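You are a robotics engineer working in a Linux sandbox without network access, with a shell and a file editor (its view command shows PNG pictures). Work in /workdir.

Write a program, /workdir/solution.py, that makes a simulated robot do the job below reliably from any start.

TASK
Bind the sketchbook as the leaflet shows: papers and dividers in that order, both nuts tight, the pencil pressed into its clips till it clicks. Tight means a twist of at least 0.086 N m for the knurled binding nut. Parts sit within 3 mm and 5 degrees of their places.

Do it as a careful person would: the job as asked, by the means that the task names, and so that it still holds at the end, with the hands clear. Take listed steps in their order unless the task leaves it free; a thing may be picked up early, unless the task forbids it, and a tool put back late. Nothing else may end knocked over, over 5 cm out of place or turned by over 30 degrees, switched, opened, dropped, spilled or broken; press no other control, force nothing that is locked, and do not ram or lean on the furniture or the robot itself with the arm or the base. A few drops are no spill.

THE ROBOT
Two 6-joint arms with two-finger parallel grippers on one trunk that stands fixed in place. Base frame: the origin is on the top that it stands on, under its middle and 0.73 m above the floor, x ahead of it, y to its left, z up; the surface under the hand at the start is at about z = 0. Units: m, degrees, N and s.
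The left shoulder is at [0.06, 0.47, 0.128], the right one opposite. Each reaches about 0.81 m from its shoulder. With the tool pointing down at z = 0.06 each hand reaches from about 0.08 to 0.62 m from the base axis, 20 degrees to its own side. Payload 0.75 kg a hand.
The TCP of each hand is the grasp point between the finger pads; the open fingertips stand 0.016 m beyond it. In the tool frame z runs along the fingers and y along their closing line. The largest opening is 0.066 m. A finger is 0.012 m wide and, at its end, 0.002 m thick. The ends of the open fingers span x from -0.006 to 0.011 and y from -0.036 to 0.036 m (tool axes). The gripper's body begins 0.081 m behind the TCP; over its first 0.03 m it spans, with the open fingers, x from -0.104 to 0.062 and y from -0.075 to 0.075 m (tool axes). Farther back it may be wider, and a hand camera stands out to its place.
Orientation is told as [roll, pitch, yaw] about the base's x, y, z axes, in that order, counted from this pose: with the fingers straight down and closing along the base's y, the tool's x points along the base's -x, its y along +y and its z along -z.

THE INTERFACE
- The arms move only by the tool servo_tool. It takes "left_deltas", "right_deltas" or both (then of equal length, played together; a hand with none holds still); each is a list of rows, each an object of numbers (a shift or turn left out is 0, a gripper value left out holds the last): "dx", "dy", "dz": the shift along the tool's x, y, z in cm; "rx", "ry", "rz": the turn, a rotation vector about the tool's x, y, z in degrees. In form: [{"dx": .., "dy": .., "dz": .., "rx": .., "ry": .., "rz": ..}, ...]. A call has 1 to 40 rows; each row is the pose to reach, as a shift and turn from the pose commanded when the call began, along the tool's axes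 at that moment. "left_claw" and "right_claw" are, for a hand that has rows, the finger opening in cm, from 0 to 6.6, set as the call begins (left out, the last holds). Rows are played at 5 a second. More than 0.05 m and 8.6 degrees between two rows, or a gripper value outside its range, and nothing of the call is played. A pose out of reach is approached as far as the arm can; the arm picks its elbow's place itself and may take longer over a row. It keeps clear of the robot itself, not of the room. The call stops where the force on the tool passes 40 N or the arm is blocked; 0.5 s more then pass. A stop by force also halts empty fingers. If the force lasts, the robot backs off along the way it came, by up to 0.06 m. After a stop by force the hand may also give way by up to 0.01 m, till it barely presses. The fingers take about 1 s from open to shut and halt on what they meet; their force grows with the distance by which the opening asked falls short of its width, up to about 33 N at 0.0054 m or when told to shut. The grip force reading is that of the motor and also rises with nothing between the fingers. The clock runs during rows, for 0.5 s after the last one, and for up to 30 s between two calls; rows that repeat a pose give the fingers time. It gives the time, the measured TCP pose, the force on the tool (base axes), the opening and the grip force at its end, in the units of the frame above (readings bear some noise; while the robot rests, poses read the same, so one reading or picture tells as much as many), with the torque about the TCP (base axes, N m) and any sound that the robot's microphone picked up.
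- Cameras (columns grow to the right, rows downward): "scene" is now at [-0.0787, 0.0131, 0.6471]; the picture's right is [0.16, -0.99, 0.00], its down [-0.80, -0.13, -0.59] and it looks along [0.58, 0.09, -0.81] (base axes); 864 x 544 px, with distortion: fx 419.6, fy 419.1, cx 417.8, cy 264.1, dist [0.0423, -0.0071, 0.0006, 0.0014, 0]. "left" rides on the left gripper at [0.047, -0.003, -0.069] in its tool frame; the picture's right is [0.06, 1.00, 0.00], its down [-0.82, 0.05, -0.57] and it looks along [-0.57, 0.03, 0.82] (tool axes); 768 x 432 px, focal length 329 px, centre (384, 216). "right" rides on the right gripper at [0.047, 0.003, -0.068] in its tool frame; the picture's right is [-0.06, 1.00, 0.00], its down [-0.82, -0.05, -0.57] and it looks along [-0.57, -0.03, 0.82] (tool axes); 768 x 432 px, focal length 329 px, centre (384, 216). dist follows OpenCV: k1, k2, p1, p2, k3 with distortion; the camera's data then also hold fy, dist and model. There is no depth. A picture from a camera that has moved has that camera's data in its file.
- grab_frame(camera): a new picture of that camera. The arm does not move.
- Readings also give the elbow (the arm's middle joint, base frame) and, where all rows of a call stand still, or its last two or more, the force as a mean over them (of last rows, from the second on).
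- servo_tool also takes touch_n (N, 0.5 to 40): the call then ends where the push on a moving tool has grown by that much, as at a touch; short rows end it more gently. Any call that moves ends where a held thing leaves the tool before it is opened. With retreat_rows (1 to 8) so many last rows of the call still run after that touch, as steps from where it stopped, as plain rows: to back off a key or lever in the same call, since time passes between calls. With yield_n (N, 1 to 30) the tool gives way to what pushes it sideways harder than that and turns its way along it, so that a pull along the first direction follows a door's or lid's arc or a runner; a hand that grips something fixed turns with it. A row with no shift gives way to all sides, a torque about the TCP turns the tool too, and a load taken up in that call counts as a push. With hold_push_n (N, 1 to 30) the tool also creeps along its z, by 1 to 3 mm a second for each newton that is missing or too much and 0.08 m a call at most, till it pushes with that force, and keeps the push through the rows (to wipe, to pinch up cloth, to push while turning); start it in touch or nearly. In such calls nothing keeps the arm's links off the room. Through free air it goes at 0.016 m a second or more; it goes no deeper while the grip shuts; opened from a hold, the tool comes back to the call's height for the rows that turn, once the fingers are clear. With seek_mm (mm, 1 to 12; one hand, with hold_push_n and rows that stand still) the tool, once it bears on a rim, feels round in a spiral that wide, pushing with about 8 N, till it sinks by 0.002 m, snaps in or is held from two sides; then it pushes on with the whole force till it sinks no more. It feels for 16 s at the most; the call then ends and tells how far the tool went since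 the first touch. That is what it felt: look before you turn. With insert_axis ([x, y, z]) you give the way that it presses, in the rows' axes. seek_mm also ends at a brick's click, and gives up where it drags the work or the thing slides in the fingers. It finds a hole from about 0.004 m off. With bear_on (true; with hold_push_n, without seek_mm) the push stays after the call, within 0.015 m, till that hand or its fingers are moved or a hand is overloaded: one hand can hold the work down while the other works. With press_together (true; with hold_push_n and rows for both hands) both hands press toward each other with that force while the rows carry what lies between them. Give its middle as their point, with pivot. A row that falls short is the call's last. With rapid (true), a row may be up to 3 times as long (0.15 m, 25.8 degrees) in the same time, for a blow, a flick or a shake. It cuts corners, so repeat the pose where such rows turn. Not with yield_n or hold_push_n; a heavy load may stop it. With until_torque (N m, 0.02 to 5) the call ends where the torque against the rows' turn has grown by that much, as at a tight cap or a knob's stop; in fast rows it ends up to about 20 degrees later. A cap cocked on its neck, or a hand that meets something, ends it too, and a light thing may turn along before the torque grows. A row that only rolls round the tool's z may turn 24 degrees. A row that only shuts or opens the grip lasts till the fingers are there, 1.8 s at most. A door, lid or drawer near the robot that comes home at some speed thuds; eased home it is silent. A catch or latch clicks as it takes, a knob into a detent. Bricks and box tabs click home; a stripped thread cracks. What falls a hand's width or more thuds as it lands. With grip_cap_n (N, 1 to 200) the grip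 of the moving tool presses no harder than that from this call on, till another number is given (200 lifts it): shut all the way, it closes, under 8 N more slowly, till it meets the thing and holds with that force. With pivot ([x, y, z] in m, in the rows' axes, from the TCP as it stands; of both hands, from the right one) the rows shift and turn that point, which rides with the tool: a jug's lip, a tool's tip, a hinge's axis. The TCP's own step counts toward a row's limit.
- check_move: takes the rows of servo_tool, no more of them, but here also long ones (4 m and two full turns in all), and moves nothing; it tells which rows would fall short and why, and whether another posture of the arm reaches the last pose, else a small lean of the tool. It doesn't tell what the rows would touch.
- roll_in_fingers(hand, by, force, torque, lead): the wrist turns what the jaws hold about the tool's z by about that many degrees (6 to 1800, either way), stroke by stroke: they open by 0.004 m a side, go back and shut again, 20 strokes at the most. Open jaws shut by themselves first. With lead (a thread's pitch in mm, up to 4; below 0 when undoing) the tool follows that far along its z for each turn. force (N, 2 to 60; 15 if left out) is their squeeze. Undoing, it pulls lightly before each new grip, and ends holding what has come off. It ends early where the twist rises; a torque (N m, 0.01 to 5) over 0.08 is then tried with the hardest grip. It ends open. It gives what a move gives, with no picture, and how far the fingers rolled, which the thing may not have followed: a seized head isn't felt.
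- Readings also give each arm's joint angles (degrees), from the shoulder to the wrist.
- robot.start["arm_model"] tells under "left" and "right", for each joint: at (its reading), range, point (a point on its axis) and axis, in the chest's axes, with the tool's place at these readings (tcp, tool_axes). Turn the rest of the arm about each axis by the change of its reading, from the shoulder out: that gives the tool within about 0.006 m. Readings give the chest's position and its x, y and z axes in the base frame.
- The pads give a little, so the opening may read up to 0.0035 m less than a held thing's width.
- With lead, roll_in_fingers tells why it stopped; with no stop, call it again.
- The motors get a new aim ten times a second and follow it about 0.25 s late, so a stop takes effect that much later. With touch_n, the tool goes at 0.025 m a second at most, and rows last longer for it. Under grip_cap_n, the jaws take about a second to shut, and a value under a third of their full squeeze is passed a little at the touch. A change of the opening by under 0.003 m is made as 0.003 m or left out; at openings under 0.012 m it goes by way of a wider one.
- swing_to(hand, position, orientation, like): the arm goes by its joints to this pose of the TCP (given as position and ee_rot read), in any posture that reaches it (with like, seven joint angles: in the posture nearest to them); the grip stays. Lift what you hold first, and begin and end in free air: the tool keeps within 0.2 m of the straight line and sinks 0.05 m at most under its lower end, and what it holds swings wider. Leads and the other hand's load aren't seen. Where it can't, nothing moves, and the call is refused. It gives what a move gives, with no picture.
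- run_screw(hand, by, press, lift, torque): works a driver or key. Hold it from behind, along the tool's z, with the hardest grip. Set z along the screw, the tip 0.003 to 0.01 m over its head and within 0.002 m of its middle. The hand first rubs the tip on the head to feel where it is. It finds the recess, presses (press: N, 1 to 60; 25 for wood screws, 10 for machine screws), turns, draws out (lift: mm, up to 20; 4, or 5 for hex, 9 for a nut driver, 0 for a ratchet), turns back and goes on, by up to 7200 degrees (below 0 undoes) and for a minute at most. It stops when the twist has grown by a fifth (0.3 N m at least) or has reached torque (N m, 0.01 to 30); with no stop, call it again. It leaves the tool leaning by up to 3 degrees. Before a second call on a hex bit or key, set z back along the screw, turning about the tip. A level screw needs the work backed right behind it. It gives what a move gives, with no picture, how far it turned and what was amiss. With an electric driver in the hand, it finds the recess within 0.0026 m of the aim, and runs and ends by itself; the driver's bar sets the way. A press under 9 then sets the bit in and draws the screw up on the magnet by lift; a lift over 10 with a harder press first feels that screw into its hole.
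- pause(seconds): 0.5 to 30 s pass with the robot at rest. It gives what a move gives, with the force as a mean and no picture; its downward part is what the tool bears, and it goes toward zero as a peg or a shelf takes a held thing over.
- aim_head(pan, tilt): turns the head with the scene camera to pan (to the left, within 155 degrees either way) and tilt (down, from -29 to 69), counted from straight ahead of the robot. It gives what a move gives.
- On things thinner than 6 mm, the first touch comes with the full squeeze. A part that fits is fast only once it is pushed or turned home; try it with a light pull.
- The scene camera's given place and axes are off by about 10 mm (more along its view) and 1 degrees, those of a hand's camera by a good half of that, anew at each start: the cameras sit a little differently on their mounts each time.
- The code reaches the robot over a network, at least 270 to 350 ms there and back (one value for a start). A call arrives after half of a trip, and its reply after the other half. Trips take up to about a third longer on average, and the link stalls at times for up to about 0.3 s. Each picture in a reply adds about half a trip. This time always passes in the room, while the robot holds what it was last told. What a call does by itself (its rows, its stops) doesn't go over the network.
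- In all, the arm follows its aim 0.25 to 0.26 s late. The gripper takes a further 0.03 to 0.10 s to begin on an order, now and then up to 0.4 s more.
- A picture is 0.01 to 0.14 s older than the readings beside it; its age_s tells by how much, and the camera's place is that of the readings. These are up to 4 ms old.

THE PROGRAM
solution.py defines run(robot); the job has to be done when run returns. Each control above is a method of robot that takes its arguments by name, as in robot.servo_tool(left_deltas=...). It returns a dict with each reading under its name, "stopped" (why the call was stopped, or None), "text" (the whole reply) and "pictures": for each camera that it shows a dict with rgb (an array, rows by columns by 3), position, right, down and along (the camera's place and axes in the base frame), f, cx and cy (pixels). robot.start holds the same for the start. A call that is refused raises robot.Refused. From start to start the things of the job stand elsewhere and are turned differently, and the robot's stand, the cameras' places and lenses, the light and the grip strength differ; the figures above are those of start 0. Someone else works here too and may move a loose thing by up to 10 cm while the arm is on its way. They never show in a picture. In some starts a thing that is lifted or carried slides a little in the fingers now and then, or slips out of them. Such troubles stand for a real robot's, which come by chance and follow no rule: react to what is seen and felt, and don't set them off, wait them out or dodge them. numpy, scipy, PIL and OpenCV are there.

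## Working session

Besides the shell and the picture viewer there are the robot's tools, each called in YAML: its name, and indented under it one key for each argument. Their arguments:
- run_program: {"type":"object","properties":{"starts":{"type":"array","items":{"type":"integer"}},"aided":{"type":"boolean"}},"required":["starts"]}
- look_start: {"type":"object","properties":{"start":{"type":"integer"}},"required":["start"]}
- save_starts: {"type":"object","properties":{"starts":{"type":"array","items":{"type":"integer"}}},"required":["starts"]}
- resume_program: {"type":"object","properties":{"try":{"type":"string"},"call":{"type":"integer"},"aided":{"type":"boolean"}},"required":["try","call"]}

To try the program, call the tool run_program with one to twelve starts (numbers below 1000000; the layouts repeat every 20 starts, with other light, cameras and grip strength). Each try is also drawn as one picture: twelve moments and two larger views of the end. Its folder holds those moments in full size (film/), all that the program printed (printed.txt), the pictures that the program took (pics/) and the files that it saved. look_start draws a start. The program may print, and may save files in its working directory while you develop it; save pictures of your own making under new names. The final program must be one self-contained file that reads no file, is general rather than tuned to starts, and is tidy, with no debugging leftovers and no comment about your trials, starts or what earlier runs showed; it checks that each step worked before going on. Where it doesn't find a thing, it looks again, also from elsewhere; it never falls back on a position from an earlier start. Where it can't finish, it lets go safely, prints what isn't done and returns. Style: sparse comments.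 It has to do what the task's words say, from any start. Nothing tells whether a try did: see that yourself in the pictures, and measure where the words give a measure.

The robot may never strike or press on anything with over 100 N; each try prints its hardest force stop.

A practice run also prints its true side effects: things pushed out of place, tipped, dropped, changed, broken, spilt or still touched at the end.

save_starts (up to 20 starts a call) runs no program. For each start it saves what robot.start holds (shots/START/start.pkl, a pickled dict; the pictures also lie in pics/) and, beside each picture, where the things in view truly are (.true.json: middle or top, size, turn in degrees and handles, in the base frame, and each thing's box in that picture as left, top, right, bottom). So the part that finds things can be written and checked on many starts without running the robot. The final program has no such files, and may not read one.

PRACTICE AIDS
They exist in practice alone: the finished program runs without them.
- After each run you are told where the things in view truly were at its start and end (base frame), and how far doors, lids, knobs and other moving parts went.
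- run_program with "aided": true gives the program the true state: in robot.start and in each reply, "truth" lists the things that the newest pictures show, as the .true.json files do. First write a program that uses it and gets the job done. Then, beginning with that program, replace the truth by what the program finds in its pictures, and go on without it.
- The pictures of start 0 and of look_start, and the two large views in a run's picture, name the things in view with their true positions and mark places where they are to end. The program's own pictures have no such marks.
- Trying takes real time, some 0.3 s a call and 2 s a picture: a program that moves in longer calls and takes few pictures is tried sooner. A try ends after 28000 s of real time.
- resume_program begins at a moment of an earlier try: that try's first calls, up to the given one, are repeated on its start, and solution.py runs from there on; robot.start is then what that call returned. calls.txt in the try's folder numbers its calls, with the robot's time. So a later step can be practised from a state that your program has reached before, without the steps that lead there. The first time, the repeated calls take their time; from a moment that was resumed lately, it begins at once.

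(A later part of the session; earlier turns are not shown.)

```bash
cd /workdir && cat src/e_job.py src/f_leaves.py src/z_main.py; cat dev/dbg.py
```

```text
BENCH = flat([0.22, 0.025, 0], -90 * DEG)
# Where both arms reach all of the book: the lowest and highest x and y of its middle.
BENCH_LIMITS = np.array([[0.135, 0.018], [0.225, 0.062]])
CRUISE = 0.085
LEAFLET_SLOPE = np.tan(27 * DEG)
# The front of the gripper's body and of its camera, in the tool frame.
BODY = np.array([[x, y, -81] for x in np.linspace(-104, 62, 5) for y in np.linspace(-75, 75, 5)] + [[64, 0, -57]]) * MM


def grasp(T, flip, along, depth):
    """The tool's pose for a grip across a thing's long edges, with the fingertips depth below its underside."""
    return turned(T, flip) @ hand_down([along, 0, TIP - depth], 0)


class Bench:
    """The two arms, what the scene camera shows, and the book."""

    def __init__(self, robot):
        self.robot = robot
        self.arms = []
        self.arms += [Arm(robot, side, self.arms) for side in ('left', 'right')]
        self.left, self.right = self.arms
        self.book, self.place = Book(), BENCH
        self.scene, self.scene_shift, self.leaflet = None, np.zeros(3), None

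    def other(self, arm):
        return self.arms[arm is self.left]

    def nearer(self, point):
        return self.arms[int(point[1] < 0)]

    def travel(self, arm, goal, height=CRUISE):
        """Goes up, across and down, once the other arm is out of the way."""
        other = self.other(arm)
        if abs(other.tool[1, 3] - goal[1, 3]) < 0.3 or other.tool[1, 3] * other.sign < 0.2:
            self.park(other, 0.33 if goal[1, 3] * other.sign < 0.06 else 0.5)
        self.cross(arm, goal, height)

    def cross(self, arm, goal, height=CRUISE):
        way = [raised(T, height) for T in (arm.tool, goal) if T[2, 3] < height - 3 * MM]
        arm.move(*way, goal)
        if norm(arm.miss(goal)[:3]) > 7 * MM and goal[2, 3] > 0.07:
            log('RESYNC', arm.side, arm.miss(goal) * U6)  #D
            arm.swing(arm.solve(goal))

    def park(self, arm, out=0.5):
        self.cross(arm, hand_down([0.3, out * arm.sign, 0.22 if out > 0.4 else 0.15], -(out < 0.4) * arm.sign * 90 * DEG))

    def fits(self, arm, tool, leaflet):
        """Whether the arm reaches this pose with its gripper's body clear of the leaflet and the book."""
        body = apply(tool, BODY)
        return ((body[:, 0] - LEAFLET_SLOPE * body[:, 2]).max() < leaflet
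                and not (self.book.covers(body, 25 * MM) & (body[:, 2] < 62 * MM)).any() and arm.solve(tool) is not None)

    def let_go(self):
        """Puts back what a hand still carries and takes both hands up and clear."""
        for arm in self.arms:
            if arm.source is not None and arm.opening > 3 * MM:
                with suppress(Trouble):
                    self.cross(arm, shifted(arm.source, EZ * 10 * MM))
                    arm.move(arm.source, pace=0.005)
            with suppress(Trouble):
                arm.release(arm.opening + 12 * MM)
        for arm in sorted(self.arms, key=lambda arm: arm.tool[2, 3]):
            for _ in range(2):
                with suppress(Trouble, self.robot.Refused):
                    arm.move(raised(backed(arm.tool, 0.03), 0.1), pace=0.015)
                    arm.grip(OPEN)
                    arm.resync()
                    break

    def survey(self):
        for arm in self.arms:
            self.park(arm)
        self.robot.aim_head(pan=0, tilt=55)
        pic = self.robot.grab_frame(camera='scene')['pictures']['scene']
        self.scene = View(pic, shifted(given_pose(pic), self.scene_shift))
        white, _, grid = self.scene.plan(self.scene.likeness('white'), np.array([0.5, 0, 0]), (0.12, 0.1), 2 * MM)
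        self.leaflet = grid[0, np.argmax(white.mean(0) > 0.4), 0]
        log('leaflet', self.leaflet * 1e3)  #D
        keep('scene', self.scene)  #D

    def spot(self, leaf, z, back=False):
        """Finds a leaf in the scene picture; the back cover differs from the front one by having no label."""
        def allowed(places):
            blue = sample(cv2.blur(self.scene.likeness('blue'), (3, 3)), self.scene.pixel(places))
            label = 1 if leaf.colour != 'blue' or leaf.width < WIDTH else blue if back else 1 - 0.7 * blue
            for arm in self.arms:
                label = label * (np.linalg.norm((places - arm.points[0])[..., :2], axis=-1) > 0.16)
            return label if leaf.name == self.book.top.name else label * (1 - 0.35 * self.book.covers(places))
        score, top = find_bar(self.scene, leaf.colour, (LENGTH, leaf.width), np.array([0.3, 0, z + leaf.thick]),
                              (0.24, 0.52), np.arange(-180, 0, 4) * DEG, 2.5 * MM, allowed)
        log('spot', leaf.name, score, top[:3, 3] * 1e3, yaw_of(top) / DEG)  #D
        check(score > 0.25, f'the {leaf.name} is not in sight')
        return shifted(top, -EZ * leaf.thick)

    def spot_book(self):
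        face, seat = self.book.face()
        pose = self.spot(face, seat[2, 3], len(self.book.leaves) == 1)
        about = self.book.pose is not None and abs(wrap(yaw_of(pose) - yaw_of(self.book.pose))) > np.pi / 2
        return turned(pose, about) @ inv(seat)

    def free_place(self, vacated):
        """The place for the book that has bare table round it and is the handiest for both arms."""
        res, wish = 2.5 * MM, BENCH[:3, 3]
        table, _, grid = self.scene.plan(self.scene.likeness('table'), wish, (0.2, 0.25), res)
        bare = cv2.morphologyEx(((table > 0.3) | vacated(grid)).astype(np.uint8), cv2.MORPH_CLOSE, np.ones((4, 4)))
        room = cv2.erode(bare, np.ones((int((LENGTH + 16 * MM) / res), int(WIDTH / res))))
        room = (cv2.distanceTransform(room, cv2.DIST_L2, 3) - cv2.distanceTransform(1 - room, cv2.DIST_L2, 3)) * res
        outside = ((grid[..., :2] < BENCH_LIMITS[0]) | (grid[..., :2] > BENCH_LIMITS[1])).any(-1)
        cost = np.linalg.norm(grid - wish, axis=2) + 4 * np.maximum(0, 30 * MM - room) + outside
        k = np.unravel_index(np.argmin(cost), cost.shape)
        log('free', grid[k] * 1e3, room[k] * 1e3)  #D
        return frame(grid[k], BENCH[:3, :3])

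    def see_book(self, arm, learn=None, view=None):
        """Updates the book's pose from a hand picture; learn is as for Arm.learn, if the arm is to learn from it."""
        book, view = self.book, view or arm.look()
        face, seat = book.face()
        score, guess = find_leaf(view, face, book.pose @ seat, 0.05, 12)
        ways = [guess, turned(guess)][:1 + (len(book.leaves) == 1)]
        room = spread(10, 1.5, 0.6, 4) if learn is None else spread(10, 10, 4, 4)
        found = max((book.fit(view, T @ inv(seat), room) for T in ways),
                    key=lambda f: sum(book.find_posts(view, f.pose, 3 * MM)[0]))
        keep('book', view, T=found.pose, n=len(book.leaves), nuts=dict(book.nuts))  #D
        log('book', score, found.share, gap(book.pose, found.pose) * U6, arm.errors[:6] / DEG)  #D
        check(score > 0.3 and found.share > 0.4, 'the book is not where it was')
        if learn is not None:
            arm.learn(view, found, 0, learn)
        book.pose = level(found.pose, 0)
        return view

    def visit_book(self, arm):
        """Looks at the book from above, and searches for it if it has been moved; gives the arm that saw it."""
        for last in (False, True):
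            for visitor in (arm, self.other(arm)):
                goal = grasp(self.book.pose, visitor is self.right, -0.055, -self.book.height - 0.06)
                if all(visitor.solve(goal @ frame(-EX * ahead)) is not None for ahead in (0, 0.06)):
                    break
            self.travel(visitor, goal)
            visitor.grip(OPEN)
            try:
                self.see_book(visitor)
                return visitor
            except Trouble:
                if last:
                    raise
            self.survey()
            self.book.pose = self.spot_book()

    def see_posts(self, view, between):
        """Updates the book's pose from its posts, so that it is most exact at the top of these."""
        book = self.book
        scores, guess = book.find_posts(view, book.pose)
        found = book.fit_posts(view, guess, spread(10, 0.7, 0.4, 4))
        log('  posts', scores, found.share, gap(book.pose, found.pose) * U6)  #D
        keep('posts', view, T=found.pose, n=len(book.leaves))  #D
        check(max(scores[k] for k in between) > 0.25, 'the posts are not where they were')
        top, pose = POSTS[between].mean(0) + EZ * POST_TOP, level(found.pose, 0)
        book.pose = shifted(pose, apply(found.pose, top) - apply(pose, top))

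    def wake(self):
        for arm in self.arms:
            arm.swing(arm.solve(hand_down([0.3, 0.5 * arm.sign, 0.22], 0)))
            for yaw in (40, -40, 0):
                if arm.find_fingers():
                    break
                arm.move(hand_down([0.3, 0.3 * arm.sign, 0.22], yaw * DEG))

    def place_book(self):
        """Moves the book to where both arms can work on it, with the spine away from the robot."""
        book = self.book
        self.survey()
        book.pose = seen = self.spot_book()
        arm = self.nearer(seen[:3, 3])

        def best_flip(*poses):
            def cost(flip):
                qs = [arm.solve(raised(grasp(T, flip, 0, 0), CRUISE)) for T in poses]
                return np.inf if any(q is None for q in qs) else sum(abs(q[5]) for q in qs) + np.ptp([q[5] for q in qs])
            return min((0, 1), key=cost)
        self.travel(arm, grasp(seen, best_flip(seen), -0.02, -0.075))
        self.see_book(arm, False)
        flip = best_flip(book.pose, BENCH)
        for along, height in ((-0.02, 0.06), (0, 0.015)):
            self.cross(arm, grasp(book.pose, flip, along, -height), 0 if height < 0.05 else 0.07)
            self.see_book(arm, True)
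        shift = np.clip(book.pose[:3, 3] - seen[:3, 3], -0.03, 0.03)
        self.scene.pose = shifted(self.scene.pose, shift)
        self.place = self.free_place(lambda pts: np.all(np.abs(apply(inv(seen), pts - shift)[..., :2]) < [0.088, 0.036], -1))
        self.carry_book(arm, flip, 0.04)

    def carry_book(self, arm, flip, lift):
        start, end = (grasp(T, flip, 0, 0) for T in (self.book.pose, self.place))
        arm.land(shifted(start, -EZ * 0.5 * MM))
        arm.seize(WIDTH, 20, 'back cover')
        arm.move(shifted(start, EZ * lift), shifted(end, EZ * lift), shifted(end, EZ * 6 * MM), pace=0.02)
        arm.move(shifted(end, -EZ * MM), pace=0.005)
        arm.release(OPEN)
        self.book.pose = self.place
        arm.move(raised(end, CRUISE))

    def square_book(self, arm, turn=15 * DEG):
        """Looks at the book, and puts it back if it has strayed or turned too far. Loose leaves are hardly lifted."""
        book, visitor = self.book, self.visit_book(arm)
        strayed = gap(self.place, book.pose)
        if abs(strayed[5]) > turn or np.abs(strayed[:2]).max() > 22 * MM:
            log('SQUARE', strayed * U6)  #D
            self.cross(visitor, grasp(book.pose, visitor is self.right, 0, -max(book.height, 0.04) - 0.02))
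            self.see_book(visitor)
            self.carry_book(visitor, visitor is self.right, 0.007 if book.bare and len(book.leaves) > 1 else 0.03)
            self.visit_book(arm)

    def calibrate(self, arm):
        for k, (along, yaw, height) in enumerate([(-0.05, 0, 0.1), (-0.02, 35, 0.065), (-0.02, -35, 0.065), (0, 0, 0.065)]):
            goal = self.book.pose @ flat([0, 0, 0], yaw * DEG) @ grasp(np.eye(4), arm is self.right, along, -height)
            if arm.solve(goal) is not None:
                self.travel(arm, goal, 0.07)
                self.see_book(arm, k > 0)

    def set_up(self):
        """Places the book and brings both arms and the scene camera to agree on where it is."""
        self.place_book()
        self.calibrate(self.right)
        seen = self.book.pose
        self.calibrate(self.left)
        change = gap(seen, self.book.pose)
        log('arms differ', change * U6)  #D
        check(norm(change[:3]) < 0.04 and abs(change[5]) < 7 * DEG, 'the book was moved')
        self.right.base = self.book.pose @ inv(seen) @ self.right.base
        self.place = frame(self.book.pose[:3, 3], BENCH[:3, :3])
        self.survey()
        shift = self.book.pose[:3, 3] - self.spot_book()[:3, 3]
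        log('scene shift', shift * 1e3)  #D
        check(norm(shift) < 0.06, 'the book was moved')
        self.scene_shift = self.scene_shift + shift
        self.scene.pose = shifted(self.scene.pose, shift)
        self.leaflet += shift[0]


class Stacking:
    """Takes one leaf and threads it onto the posts."""

    def __init__(self, bench, leaf):
        self.bench, self.book, self.leaf = bench, bench.book, leaf
        self.arm, self.held = None, None

    def __call__(self, again):
        bench, leaf = self.bench, self.leaf
        if again:
            if self.held is not None and self.lies_right():
                return
            with suppress(Trouble):
                bench.square_book(bench.left)
            bench.survey()
        leaf.pose, self.held = bench.spot(leaf, RISER), None
        self.arm = bench.nearer(leaf.pose[:3, 3])
        self.pick()
        self.thread()
        check(self.lies_right(), f'the {leaf.name} does not lie flat on the stack')

    def see(self, view, floors):
        """Updates the pose of the leaf, which lies at about one of these heights."""
        leaf = self.leaf
        score, guess = max((find_leaf(view, leaf, level(leaf.pose, z), 0.045, 9) for z in floors), key=lambda match: match[0])
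        found = fit_leaf(view, leaf, guess, spread(10, 8, 5, 4))
        flat_one = fit_leaf(view, leaf, level(found.pose, min(floors, key=lambda z: abs(z - found.pose[2, 3]))), spread(10, 1.5, 1, 4))
        lies_level = flat_one.hits > 0.85 * found.hits and tilt_of(found.pose) < 4 * DEG
        pose = level(flat_one.pose, min(floors, key=lambda z: abs(z - flat_one.pose[2, 3]))) if lies_level else found.pose
        sides = [stands_out(view, apply(T, leaf.holes + EZ * leaf.thick), HOLE_RADIUS) for T in (pose, turned(pose))]
        log(leaf.name, score, found.share, flat_one.share, lies_level, sides, gap(leaf.pose, found.pose) * U6, pose[2, 3] * 1e3)  #D
        keep('pick', view, T=pose, leaf=leaf.name)  #D
        check(score > 0.35 and max(found.share, flat_one.share) > 0.4, f'the {leaf.name} is not where it was')
        leaf.pose = turned(pose, leaf.width == WIDTH and sides[1] > 1.5 * sides[0] + 0.05)

    def pick(self):
        arm, leaf, flip = self.arm, self.leaf, self.arm is self.bench.right
        if leaf.width < WIDTH and yaw_of(leaf.pose) > -90 * DEG:
            leaf.pose = turned(leaf.pose)
        floors, heights = (RISER, 0, BOARD), [0.06, 0.018]
        for _ in range(4):
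            height, before = heights[0], leaf.pose
            goal = shifted(grasp(leaf.pose, flip, -0.022, 2 * MM), EZ * height)
            self.bench.travel(arm, goal, CRUISE * (height > 0.03))
            self.see(arm.look(), floors)
            change = gap(before, leaf.pose)
            if abs(change[5]) > 20 * DEG or (height < 0.03 and norm(change[:3]) > 12 * MM):
                heights = [0.06, 0.018]
            elif len(heights) == 1:
                break
            else:
                heights = heights[1:]
        else:
            raise Trouble(f'the {leaf.name} does not lie still')
        raised_thin = leaf.pose[2, 3] > BOARD + 3 * MM and leaf.thick < 6 * MM
        goal = grasp(leaf.pose, flip, -0.022, (2 if raised_thin else 0.3) * MM)
        arm.grip(min(OPEN, leaf.width + 14 * MM))
        arm.land(goal, short=0.5 * MM)
        log('at', arm.miss(goal) * U6)  #D
        self.held = inv(arm.tool) @ leaf.pose
        arm.seize(leaf.width, leaf.squeeze, leaf.name)

    def see_held(self):
        arm, leaf, view = self.arm, self.leaf, self.arm.look()
        found = fit_leaf(view, leaf, arm.tool @ self.held, spread(3, 3, 3, 3))
        log('  held', found.share, gap(self.held, inv(arm.tool) @ found.pose) * U6)  #D
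        keep('held', view, T=found.pose, leaf=leaf.name)  #D
        check(abs(arm.opening - leaf.width) < 4 * MM and found.share > 0.35, f'the {leaf.name} is not in the fingers')
        view.hide(apply(found.pose, leaf.corners()))
        self.held = inv(arm.tool) @ found.pose
        return view

    def over(self, z, aside=0.0):
        """The tool's pose that has the leaf's underside this far over the tops of the posts."""
        return self.book.pose @ frame([0, POSTS[0, 1] - self.leaf.holes[0, 1] - aside, POST_TOP + z]) @ inv(self.held)

    def holes(self):
        return apply(inv(self.book.pose) @ self.arm.tool @ self.held, self.leaf.holes) - POSTS - EZ * POST_TOP

    def goes_on(self, middle):
        arm = self.arm
        arm.sink(apply(self.over(-4 * MM), middle)[2], middle)
        for last in (False, True):
            if -2.5 * MM < self.holes()[:, 2].mean() < -0.7 * MM:
                arm.sink(apply(self.over(-4 * MM), middle)[2], middle)
            self.see_held()
            log('  seen', self.holes().ravel() * 1e3)  #D
            if self.holes()[:, 2].max() < -1.8 * MM:
                return True
            if not last:
                arm.wiggle()
        return False

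    def thread(self):
        arm, leaf, book = self.arm, self.leaf, self.book
        aside = 31 * MM if leaf.width == WIDTH else 19 * MM
        self.bench.travel(arm, self.over(12 * MM, aside), 0.07)
        for _ in range(7):
            arm.move(self.over(8 * MM, aside), pace=0.01)
            self.bench.see_posts(self.see_held(), [0, 1])
            middle = apply(self.held, leaf.holes.mean(0))
            arm.move(self.over(7 * MM), pace=0.01)
            arm.line_up(self.over(-0.5 * MM), middle)
            log('  lined', self.holes().ravel() * 1e3)  #D
            if self.goes_on(middle):
                break
            arm.move(shifted(arm.tool, EZ * 12 * MM), pace=0.01)
        else:
            raise Trouble(f'the {leaf.name} does not go onto the posts')
        tips = -apply(inv(self.held), EZ * TIP)[2]
        arm.move(self.over(book.height + max(tips, 0) + 1.5 * MM - POST_TOP), pace=0.004)
        log('  lowered', self.holes().ravel() * 1e3)  #D
        arm.release(leaf.width + 10 * MM)
        arm.move(raised(shifted(arm.tool, EZ * 0.03), 0.07), pace=0.015)
        arm.grip(OPEN)
        book.pose = level(book.pose, 0)

    def gap_under(self):
        """How far the leaf hangs over the stack, if both posts pass through it; else None."""
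        arm, leaf, book = self.arm, self.leaf, self.book
        self.bench.travel(arm, grasp(book.pose, arm is self.bench.right, -0.03, -max(0.07, book.height + 0.05)))
        view, seat = arm.look(), book.pose @ book.seat(leaf)
        guesses = seat, find_leaf(view, leaf, seat, 0.03, 12)[1]
        found = max((fit_leaf(view, leaf, T, spread(3, 1.5, 3, 3)) for T in guesses), key=lambda found: found.hits)
        miss = apply(inv(seat) @ found.pose, leaf.holes) - leaf.holes
        colour = sample(view.likeness(leaf.colour), view.pixel(apply(found.pose, leaf.holes * [0.7, 1, 0] + EZ * leaf.thick)))
        under = level(found.pose @ inv(book.seat(leaf)), 0)
        posts = min(book.find_posts(view, under, 2 * MM)[0])
        log('  lies', found.share, colour, miss.ravel() * 1e3, posts)  #D
        keep('lies', view, T=found.pose, leaf=leaf.name)  #D
        if found.share < 0.45 or colour.max() < 0.3:
            return None
        if np.abs(miss[:, :2]).max() > 4.5 * MM:
            if posts < 0.3:
                return None
            book.pose = under
        return miss[:, 2].max()

    def press_down(self, gap_under):
        arm, leaf, book = self.arm, self.leaf, self.book
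        top = book.pose @ shifted(book.seat(leaf), EZ * leaf.thick)
        arm.grip(leaf.width / 2)
        arm.land(grasp(top, arm is self.bench.right, 0, 0), tolerance=1.5 * MM, short=2 * MM, above=gap_under + 6 * MM)
        arm.press(8)
        arm.move(raised(arm.tool, CRUISE), pace=0.015)
        arm.grip(OPEN)

    def lies_right(self):
        """Looks whether the leaf lies on the stack, and presses it down if it hangs; if so it becomes part of the book."""
        gap_under = self.gap_under()
        if gap_under is not None and gap_under > 3.5 * MM:
            self.press_down(gap_under)
            gap_under = self.gap_under()
        right = gap_under is not None and gap_under < 4.5 * MM
        if right:
            self.book.leaves.append(self.leaf)
        return right


def steps(bench):
    leaves = [Leaf('white block', 'white', 8 * MM, 20), Leaf('red divider', 'red', 2 * MM, 8, tab=True),
              Leaf('brown block', 'brown', 8 * MM, 20), Leaf('yellow divider', 'yellow', 2 * MM, 8, tab=True),
              Leaf('black block', 'black', 8 * MM, 20), Leaf('front cover', 'blue', 4 * MM, 20),
              Leaf('spine strip', 'walnut', 4 * MM, 20, 16 * MM)]
    nuts = [(side, NutFitting(bench, post), Screwing(bench, post)) for post, side in enumerate(('left', 'right'))]
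    return ([('laying out the back cover', lambda again: bench.set_up())]
            + [(f'stacking the {leaf.name}', Stacking(bench, leaf)) for leaf in leaves]
            + [(f'fitting the {side} nut', fitting) for side, fitting, _ in nuts]
            + [(f'running the {side} nut down', screwing.run_down) for side, _, screwing in nuts]
            + [(f'tightening the {side} nut', screwing.tighten) for side, _, screwing in nuts]
            + [('clipping the pencil in', Clipping(bench))])


def work(bench, todo):
    """Does the steps in order, each in up to five attempts; gives those that are left undone."""
    for k, (name, step) in enumerate(todo):
        for attempt in range(5):
            try:
                step(attempt > 0)
                mark(bench, name)  #D
                break
            except (Trouble, bench.robot.Refused) as trouble:
                print(f'{name}: {trouble}')
                bench.let_go()
        else:
            return todo[k:]
    return []


def run(robot):
    bench = Bench(robot)
    bench.wake()
    undone = work(bench, steps(bench))
    for arm in bench.arms:
        with suppress(Trouble, robot.Refused):
            bench.park(arm)
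    print('not done: ' + ', '.join(name for name, _ in undone) if undone else 'the sketchbook is bound')


import pickle,time
T0=time.time(); TIMES=[]; WALL=[70*60]
U6=np.r_[[1e3]*3,[1/DEG]*3]
np.set_printoptions(precision=2, suppress=True, linewidth=220)
SAVE=[]; LOG=[]; CLOCK=[None]
def keep(tag,view,**k):
    SAVE.append(dict(tag=tag,png=cv2.imencode('.jpg',view.rgb.astype(np.uint8),[cv2.IMWRITE_JPEG_QUALITY,95,cv2.IMWRITE_JPEG_SAMPLING_FACTOR,cv2.IMWRITE_JPEG_SAMPLING_FACTOR_444])[1],pose=view.pose,free=cv2.imencode('.png',view.free.astype(np.uint8))[1],f=view.focal,c=view.centre,dist=view.dist,**k))
def fmt(x):
    if isinstance(x,(float,np.floating)): return '%.2f'%x
    if isinstance(x,(list,tuple)) and len(x) and isinstance(x[0],(float,np.floating)): x=np.array(x)
    if isinstance(x,np.ndarray): return '['+' '.join('%.2f'%v if abs(v)<10 else '%.1f'%v for v in x.ravel())+']'
    return str(x)
def log(*a):
    t=max(a.reply['time_s'] for a in CLOCK[0].arms) if CLOCK[0] else 0
    LOG.append('%4.0f %4.1fm #%d '%(t,(time.time()-T0)/60,len(SAVE))+' '.join(fmt(x) for x in a))
_run=run; _init=Bench.__init__; _print=print
def print(*a): log('PRINT',*a); _print(*a)
def init(self,robot): _init(self,robot); CLOCK[0]=self
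Bench.__init__=init
TRACE=[]; _play=Arm.play
def play(self,aims,**k):
    a0,q0=self.aim.copy(),self.q.copy()
    try: return _play(self,aims,**k)
    finally: TRACE.append(dict(side=self.side,t=self.reply['time_s'],a0=a0,q0=q0,aims=np.array(aims),q=self.q.copy(),slack=self.slack(self.q),opt=list(k),tool=self.tool,F=self.reply[self.side+'_force']))
Arm.play=play
CALLS=[0]; TRUTH={}; MARKS={}; RESUME=None
class Proxy:
    def __init__(s,r): s._r=r
    def __getattr__(s,n):
        f=getattr(s._r,n)
        if n in('start','Refused') or not callable(f): return f
        def call(**k):
            if time.time()-T0>WALL[0]: raise KeyboardInterrupt('wall')
            CALLS[0]+=1; t=time.time(); r=f(**k); TIMES.append('%d %s %.1f %.1f'%(CALLS[0],n,r['time_s'] if 'time_s' in r else -1,time.time()-t))
            for t in r.get('truth',None) or []: TRUTH[t['name']+(str(np.round(t['centre'],2)) if 'nut' in t['name'] else '')]=t
            if r.get('truth'): LAST.clear(); LAST.update({t['name']+str(i):t for i,t in enumerate(r['truth'])})
            return r
        return call
def dump(o):
    if isinstance(o,(Bench,Arm,Book,Leaf)):
        if id(o) in DUMPED: return {'@ref':id(o)}
        DUMPED.add(id(o)); return {'@':type(o).__name__,'@id':id(o),'d':{k:dump(v) for k,v in o.__dict__.items() if k!='robot'}}
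    if isinstance(o,View): return {'@view':dict(png=cv2.imencode('.png',o.rgb.astype(np.uint8))[1].tobytes(),pose=o.pose,f=o.focal,c=o.centre,dist=o.dist)}
    if isinstance(o,list): return [dump(x) for x in o]
    if isinstance(o,dict): return {k:dump(v) for k,v in o.items() if k!='pictures'}
    return o
def load(o,robot,seen):
    if isinstance(o,dict) and '@view' in o:
        d=o['@view']; return View(dict(rgb=cv2.imdecode(np.frombuffer(d['png'],np.uint8),-1),f=d['f'][0],fy=d['f'][1],cx=d['c'][0]+.5,cy=d['c'][1]+.5,dist=d['dist']),d['pose'])
    if isinstance(o,dict) and '@ref' in o: return seen[o['@ref']]
    if isinstance(o,dict) and '@' in o:
        x=seen[o['@id']]=object.__new__(globals()[o['@']]); x.robot=robot
        for k,v in o['d'].items(): x.__dict__[k]=load(v,robot,seen)
        return x
    if isinstance(o,list): return [load(x,robot,seen) for x in o]
    if isinstance(o,dict): return {k:load(v,robot,seen) for k,v in o.items()}
    return o
DUMPED=set()
def truth(*names): return [(k[:6],t['centre'],t['yaw']) for k,t in LAST.items() if any(n in k for n in names)]
LAST={}
def mark(job,name):
    DUMPED.clear(); MARKS[name]=dict(call=CALLS[0],state=dump(job),truth=dict(TRUTH)); log('MARK',name,'call',CALLS[0])
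def run(robot):
    global T0; robot.start; T0=time.time()
    robot=Proxy(robot)
    try:
        if RESUME:
            import base64; m=pickle.loads(base64.b64decode(RESUME)); CALLS[0]=m['call']; TRUTH.update(m['truth'])
            job=CLOCK[0]=load(m['state'],robot,{})
            for a in job.arms: a.heard=''; a.take(robot.start)
            if 'bare' in job.book.__dict__: b=job.book.__dict__.pop('bare'); job.book.nuts={k:0.0528 for k in (0,1) if k not in b}
            resumed(job)
        else: _run(robot)
    except BaseException:
        import traceback; LOG.append(traceback.format_exc()); raise
    finally:
        open('times.txt','w').write('\n'.join(TIMES)+'\n'); LOG.append('wall %s %s'%(time.ctime(T0),time.ctime()))
        pickle.dump(MARKS,open('marks.pkl','wb')); pickle.dump(TRACE,open('trace.pkl','wb')); pickle.dump(SAVE,open('views.pkl','wb')); open('log.txt','w').write('\n'.join(LOG)+'\n')
```

```bash
cd /workdir && cat src/c_small.py && cat dev/show2.py && python dev/show2.py 042 2 1 23:113,120,127,139,142,161
```

```text
# The nut's frame is in the middle of its knurled head, with z up and the collar below.
NUT_RADIUS, NUT_HALF, COLLAR_RADIUS, NUT_FOOT, BORE = np.array([10.3, 4.5, 6.7, 8.5, 2.88]) * MM
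BOARD = 18 * MM
TIPPED = 51.5 * DEG
NUT_FACE = np.vstack([ring(EZ * NUT_HALF, 9.9 * MM, 36), ring(EZ * NUT_HALF, BORE, 24)])
NUT_EDGES = np.vstack([NUT_FACE, ring(-EZ * NUT_HALF, NUT_RADIUS, 24), ring(-EZ * NUT_FOOT, COLLAR_RADIUS, 24),
                       ring(-EZ * NUT_FOOT, BORE, 18)]
                      + [line(p[:3] - EZ * NUT_HALF, p[:3] + EZ * NUT_HALF, p[6:], 2.9 * MM) for p in ring(0, NUT_RADIUS, 16)])


def nut_edges(eye):
    """The nut's rims and ribs that it doesn't hide itself."""
    rays = NUT_EDGES[:, None, :3] + unit(eye - NUT_EDGES[:, :3])[:, None] * np.array([0.7, 1.5, 3, 6, 10])[:, None] * MM
    radius, z = np.linalg.norm(rays[..., :2], axis=2), rays[..., 2]
    solid = (z < NUT_HALF) & (z > -NUT_FOOT) & (radius < np.where(z > -NUT_HALF, NUT_RADIUS, COLLAR_RADIUS))
    return NUT_EDGES[~solid.any(1)]


def fit_nut(view, guesses, room):
    return max((fit(view, lambda eye: NUT_FACE, T, room, (8, 4, 2.5, 2)) for T in guesses), key=lambda found: found.hits)


def relief(view, pose):
    """How far the face of a nut that seems to be upright is from plain; the collar of one upside down shows in it."""
    rings = np.array([ring(EZ * NUT_HALF, r * MM, 28)[:, :3] for r in (5, 5.7, 6.4, 7.1, 7.8)])
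    light = sample(view.tone[..., 2], view.pixel(apply(pose, rings)))
    return float(np.sqrt(np.mean(np.diff(light, 2, axis=0) ** 2)))


def right_way_up(views, nut):
    """Decides, for a nut that lies on one of its faces, which one that is."""
    floor = nut[2, 3] - (NUT_FOOT if nut[2, 2] > 0 else NUT_HALF)
    upright = frame([*nut[:2, 3], floor + NUT_FOOT])
    reliefs = [relief(view, fit_nut(view, [upright], spread(2, 0.7, 0.5, 0.01)).pose) for view in views]
    log('  relief', reliefs)  #D
    return upright if min(reliefs) < 0.025 else frame([*nut[:2, 3], floor + NUT_HALF], rot(EY * np.pi))


def nut_rests(step):
    """The ways a nut can rest, as turns and heights over its floor: upright, upside down, tipped, on its side."""
    yield np.eye(3), NUT_FOOT
    yield rot(EY * np.pi), NUT_HALF
    for tilt in (TIPPED, 90 * DEG):
        for azimuth in np.arange(0, 360, step) * DEG:
            yield rot(EZ * azimuth) @ rot(EY * tilt), NUT_RADIUS * np.sin(tilt) + NUT_HALF * np.cos(tilt)


def nut_scores(view, pose, shifts):
    """How well the picture's edges run as those of a nut at this pose, for each shift of it."""
    rows = nut_edges(apply(inv(pose), view.eye))
    at, uv = view.pixel(apply(pose, rows[:, :3])), view.pixel(pose[:3, 3])
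    along = view.pixel(apply(pose, rows[:, :3] + MM * rows[:, 3:6])) - at
    weight, angle = np.linalg.norm(along, axis=1), 2 * np.arctan2(along[:, 1], along[:, 0])
    places = view.pixel(pose[:3, 3] + shifts) - uv
    size, reach = (int(min(np.abs(d).max(), 150)) + 2 for d in (at - uv, places))
    x, y = np.clip(np.round(at - uv + size).astype(int), 0, 2 * size).T
    patch = sample(view.grain()[..., :2], uv + np.mgrid[-size - reach:size + reach + 1, -size - reach:size + reach + 1].T)
    axis = view.pixel(apply(pose, EZ * MM)) - uv
    lengthwise = np.cos(angle - 2 * np.arctan2(axis[1], axis[0])) > 0
    scores = []
    for part in (weight * lengthwise, weight * ~lengthwise):
        template = np.zeros((2 * size + 1, 2 * size + 1, 2), np.float32)
        np.add.at(template, (y, x), -np.c_[np.cos(angle), np.sin(angle)] * (part / max(part.sum(), 1))[:, None])
        scores.append(sample(cv2.matchTemplate(patch, template, cv2.TM_CCORR), places + reach))
    return 0.75 * np.min(scores, 0) + 0.25 * np.max(scores, 0)


def match_nut(views, near, half, step=15, floors=(0, BOARD)):
    """The best match for a nut that the first view shows near this point."""
    shifts = np.mgrid[-20:21, -20:21, 0:1].T[0] * half / 20
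    best = (-1.0, None)
    for floor in floors:
        for R, height in nut_rests(step):
            pose = frame(views[0].ground(views[0].pixel(near), floor + height), R)
            scores = [nut_scores(view, pose, shifts) for view in views]
            scores = np.mean(scores[:1] + [cv2.dilate(score, np.ones((5, 5))) for score in scores[1:]], 0)
            k = np.unravel_index(np.argmax(scores), scores.shape)
            if scores[k] > best[0]:
                best = (float(scores[k]), shifted(pose, shifts[k]))
    return best


def find_nuts(view, allowed, count=12):
    """Matches for nuts where edges of all directions come together, the best first."""
    scale = view.focal[0] / norm(view.ground(view.centre - [0, 120], BOARD) - view.eye)
    grain = cv2.GaussianBlur(view.grain(), (0, 0), 0.7 * NUT_RADIUS * scale)
    grey = cv2.GaussianBlur(step(0.22 - np.hypot(*view.tone[..., :2].transpose(2, 0, 1)), 0.04), (0, 0), 0.5 * NUT_RADIUS * scale)
    busy = (grain[..., 2] - 0.7 * np.linalg.norm(grain[..., :2], axis=2)) * grey * view.free
    peaks = np.argwhere((busy == cv2.dilate(busy, np.ones((11, 11)))) & (busy > 0.06))
    places = [view.ground(uv, BOARD) for uv in peaks[np.argsort(-busy[tuple(peaks.T)])][:, ::-1]]
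    white = view.likeness('white')
    places = [p for p in places if allowed(p) and sample(white, view.pixel(ring(p, 17 * MM, 16)[:, :3])).mean() < 0.5]
    return [match_nut([view], p, 10 * MM, 24) for p in places[:count]]


def lowest(pose, pts):
    return apply(pose, pts)[:, 2].min()


def blocked(views, pts):
    """Which points no picture shows in front of the bare table or, if they lie higher than it, of a board."""
    seen, free = np.zeros(len(pts), bool), np.zeros(len(pts), bool)
    for view in views:
        shown, uv = view.shows(pts), view.pixel(pts)
        a, b, _ = sample(view.tone, uv).T
        seen |= shown
        free |= shown & np.where(pts[:, 2] > BOARD, a - b < 0.15, sample(view.likeness('table'), uv) > 0.3)
    return seen & ~free


# The pencil's frame is in its middle, with x toward the tip.
PENCIL_HALF, PENCIL_RADIUS, PENCIL_CONE = 60 * MM, 4 * MM, 15 * MM
PENCIL_BOX = box(2 * PENCIL_HALF, 2 * PENCIL_RADIUS, -PENCIL_RADIUS, PENCIL_RADIUS)
CLIPPED = np.array([0, -15, 42]) * MM


def pencil_outline(eye):
    blunt, neck = -EX * PENCIL_HALF, EX * (PENCIL_HALF - PENCIL_CONE)
    rows = [rod(blunt, neck, PENCIL_RADIUS, eye)]
    for end, out in ((blunt, -EX), (neck, EX)):
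        side = unit(np.cross(EX, eye - end))
        bulge = -np.sign((eye - end) @ out) * unit(np.cross(side, EX)) * PENCIL_RADIUS * 0.9
        rows.append(line(end + bulge - 2 * MM * side, end + bulge + 2 * MM * side, out, 0.6 * MM))
    return np.vstack(rows)


def fit_pencil(view, guess, room):
    rough = fit(view, pencil_outline, guess, room, (14, 9, 5), 'orange')
    return fit(view, pencil_outline, rough.pose, room, (3.5, 2.5), prior=guess)


def find_pencil(view, middle, half, yaws, res=MM):
    """Best match for the pencil's painted part; the tip is at the end that bare wood follows."""
    score, T = find_bar(view, 'orange', (2 * PENCIL_HALF - PENCIL_CONE, 2 * PENCIL_RADIUS), middle, half, yaws, res)
    beyond = EX * (PENCIL_HALF - PENCIL_CONE / 2 + np.arange(1, 11)[:, None] * MM)
    wood = [(np.linalg.norm(sample(view.tone, view.pixel(apply(way, beyond)))[:, :2] - [0.18, -0.33], axis=1) < 0.15).sum()
            for way in (T, turned(T))]
    return score, turned(T, wood[1] > wood[0]) @ frame(EX * PENCIL_CONE / 2)
exec(open('/workdir/dev/lib.py').read())
# usage: show2.py RUNPREFIX ncols scale start:idx ...
ims=[]; C={}
r=R_(); r.start=pickle.load(open('/workdir/shots/0/start.pkl','rb')); j=Bench(r); j.leaves=[s.leaf for _,s in steps(j)[1:8]]; L={l.name:l for l in j.leaves}
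for a in sys.argv[4:]:
    s,ks=a.split(':')
    if s not in C: C={s:views('/workdir/runs/%s_start%s'%(sys.argv[1],s))}
    for k in ks.split(','):
        zoom=k.endswith('z'); d=C[s][int(k.rstrip('z'))]; v=unkeep(d); items=[]
        if 'leaf' in d: items=[(L[d['leaf']].shape,d['T'])]
        elif 'n' in d:
            b=Book(); b.leaves+=j.leaves[:d['n']-1]; b.nuts=d.get('nuts',{}); items=[(b.shape,d['T'])]
        elif 'shape' in d: items=[(eval(d['shape']),T) for T in np.reshape(d['T'],(-1,4,4))]
        im=crop(v,items,d['T'][:3,3],3,(768,432)) if zoom else cv2.resize(draw(v,items),(768,432))
        cv2.putText(im,s+':'+k+' '+d['tag'],(4,20),0,0.8,(0,255,255),2); ims.append(im)
mont(ims,int(sys.argv[2]),sc=float(sys.argv[3]))
```

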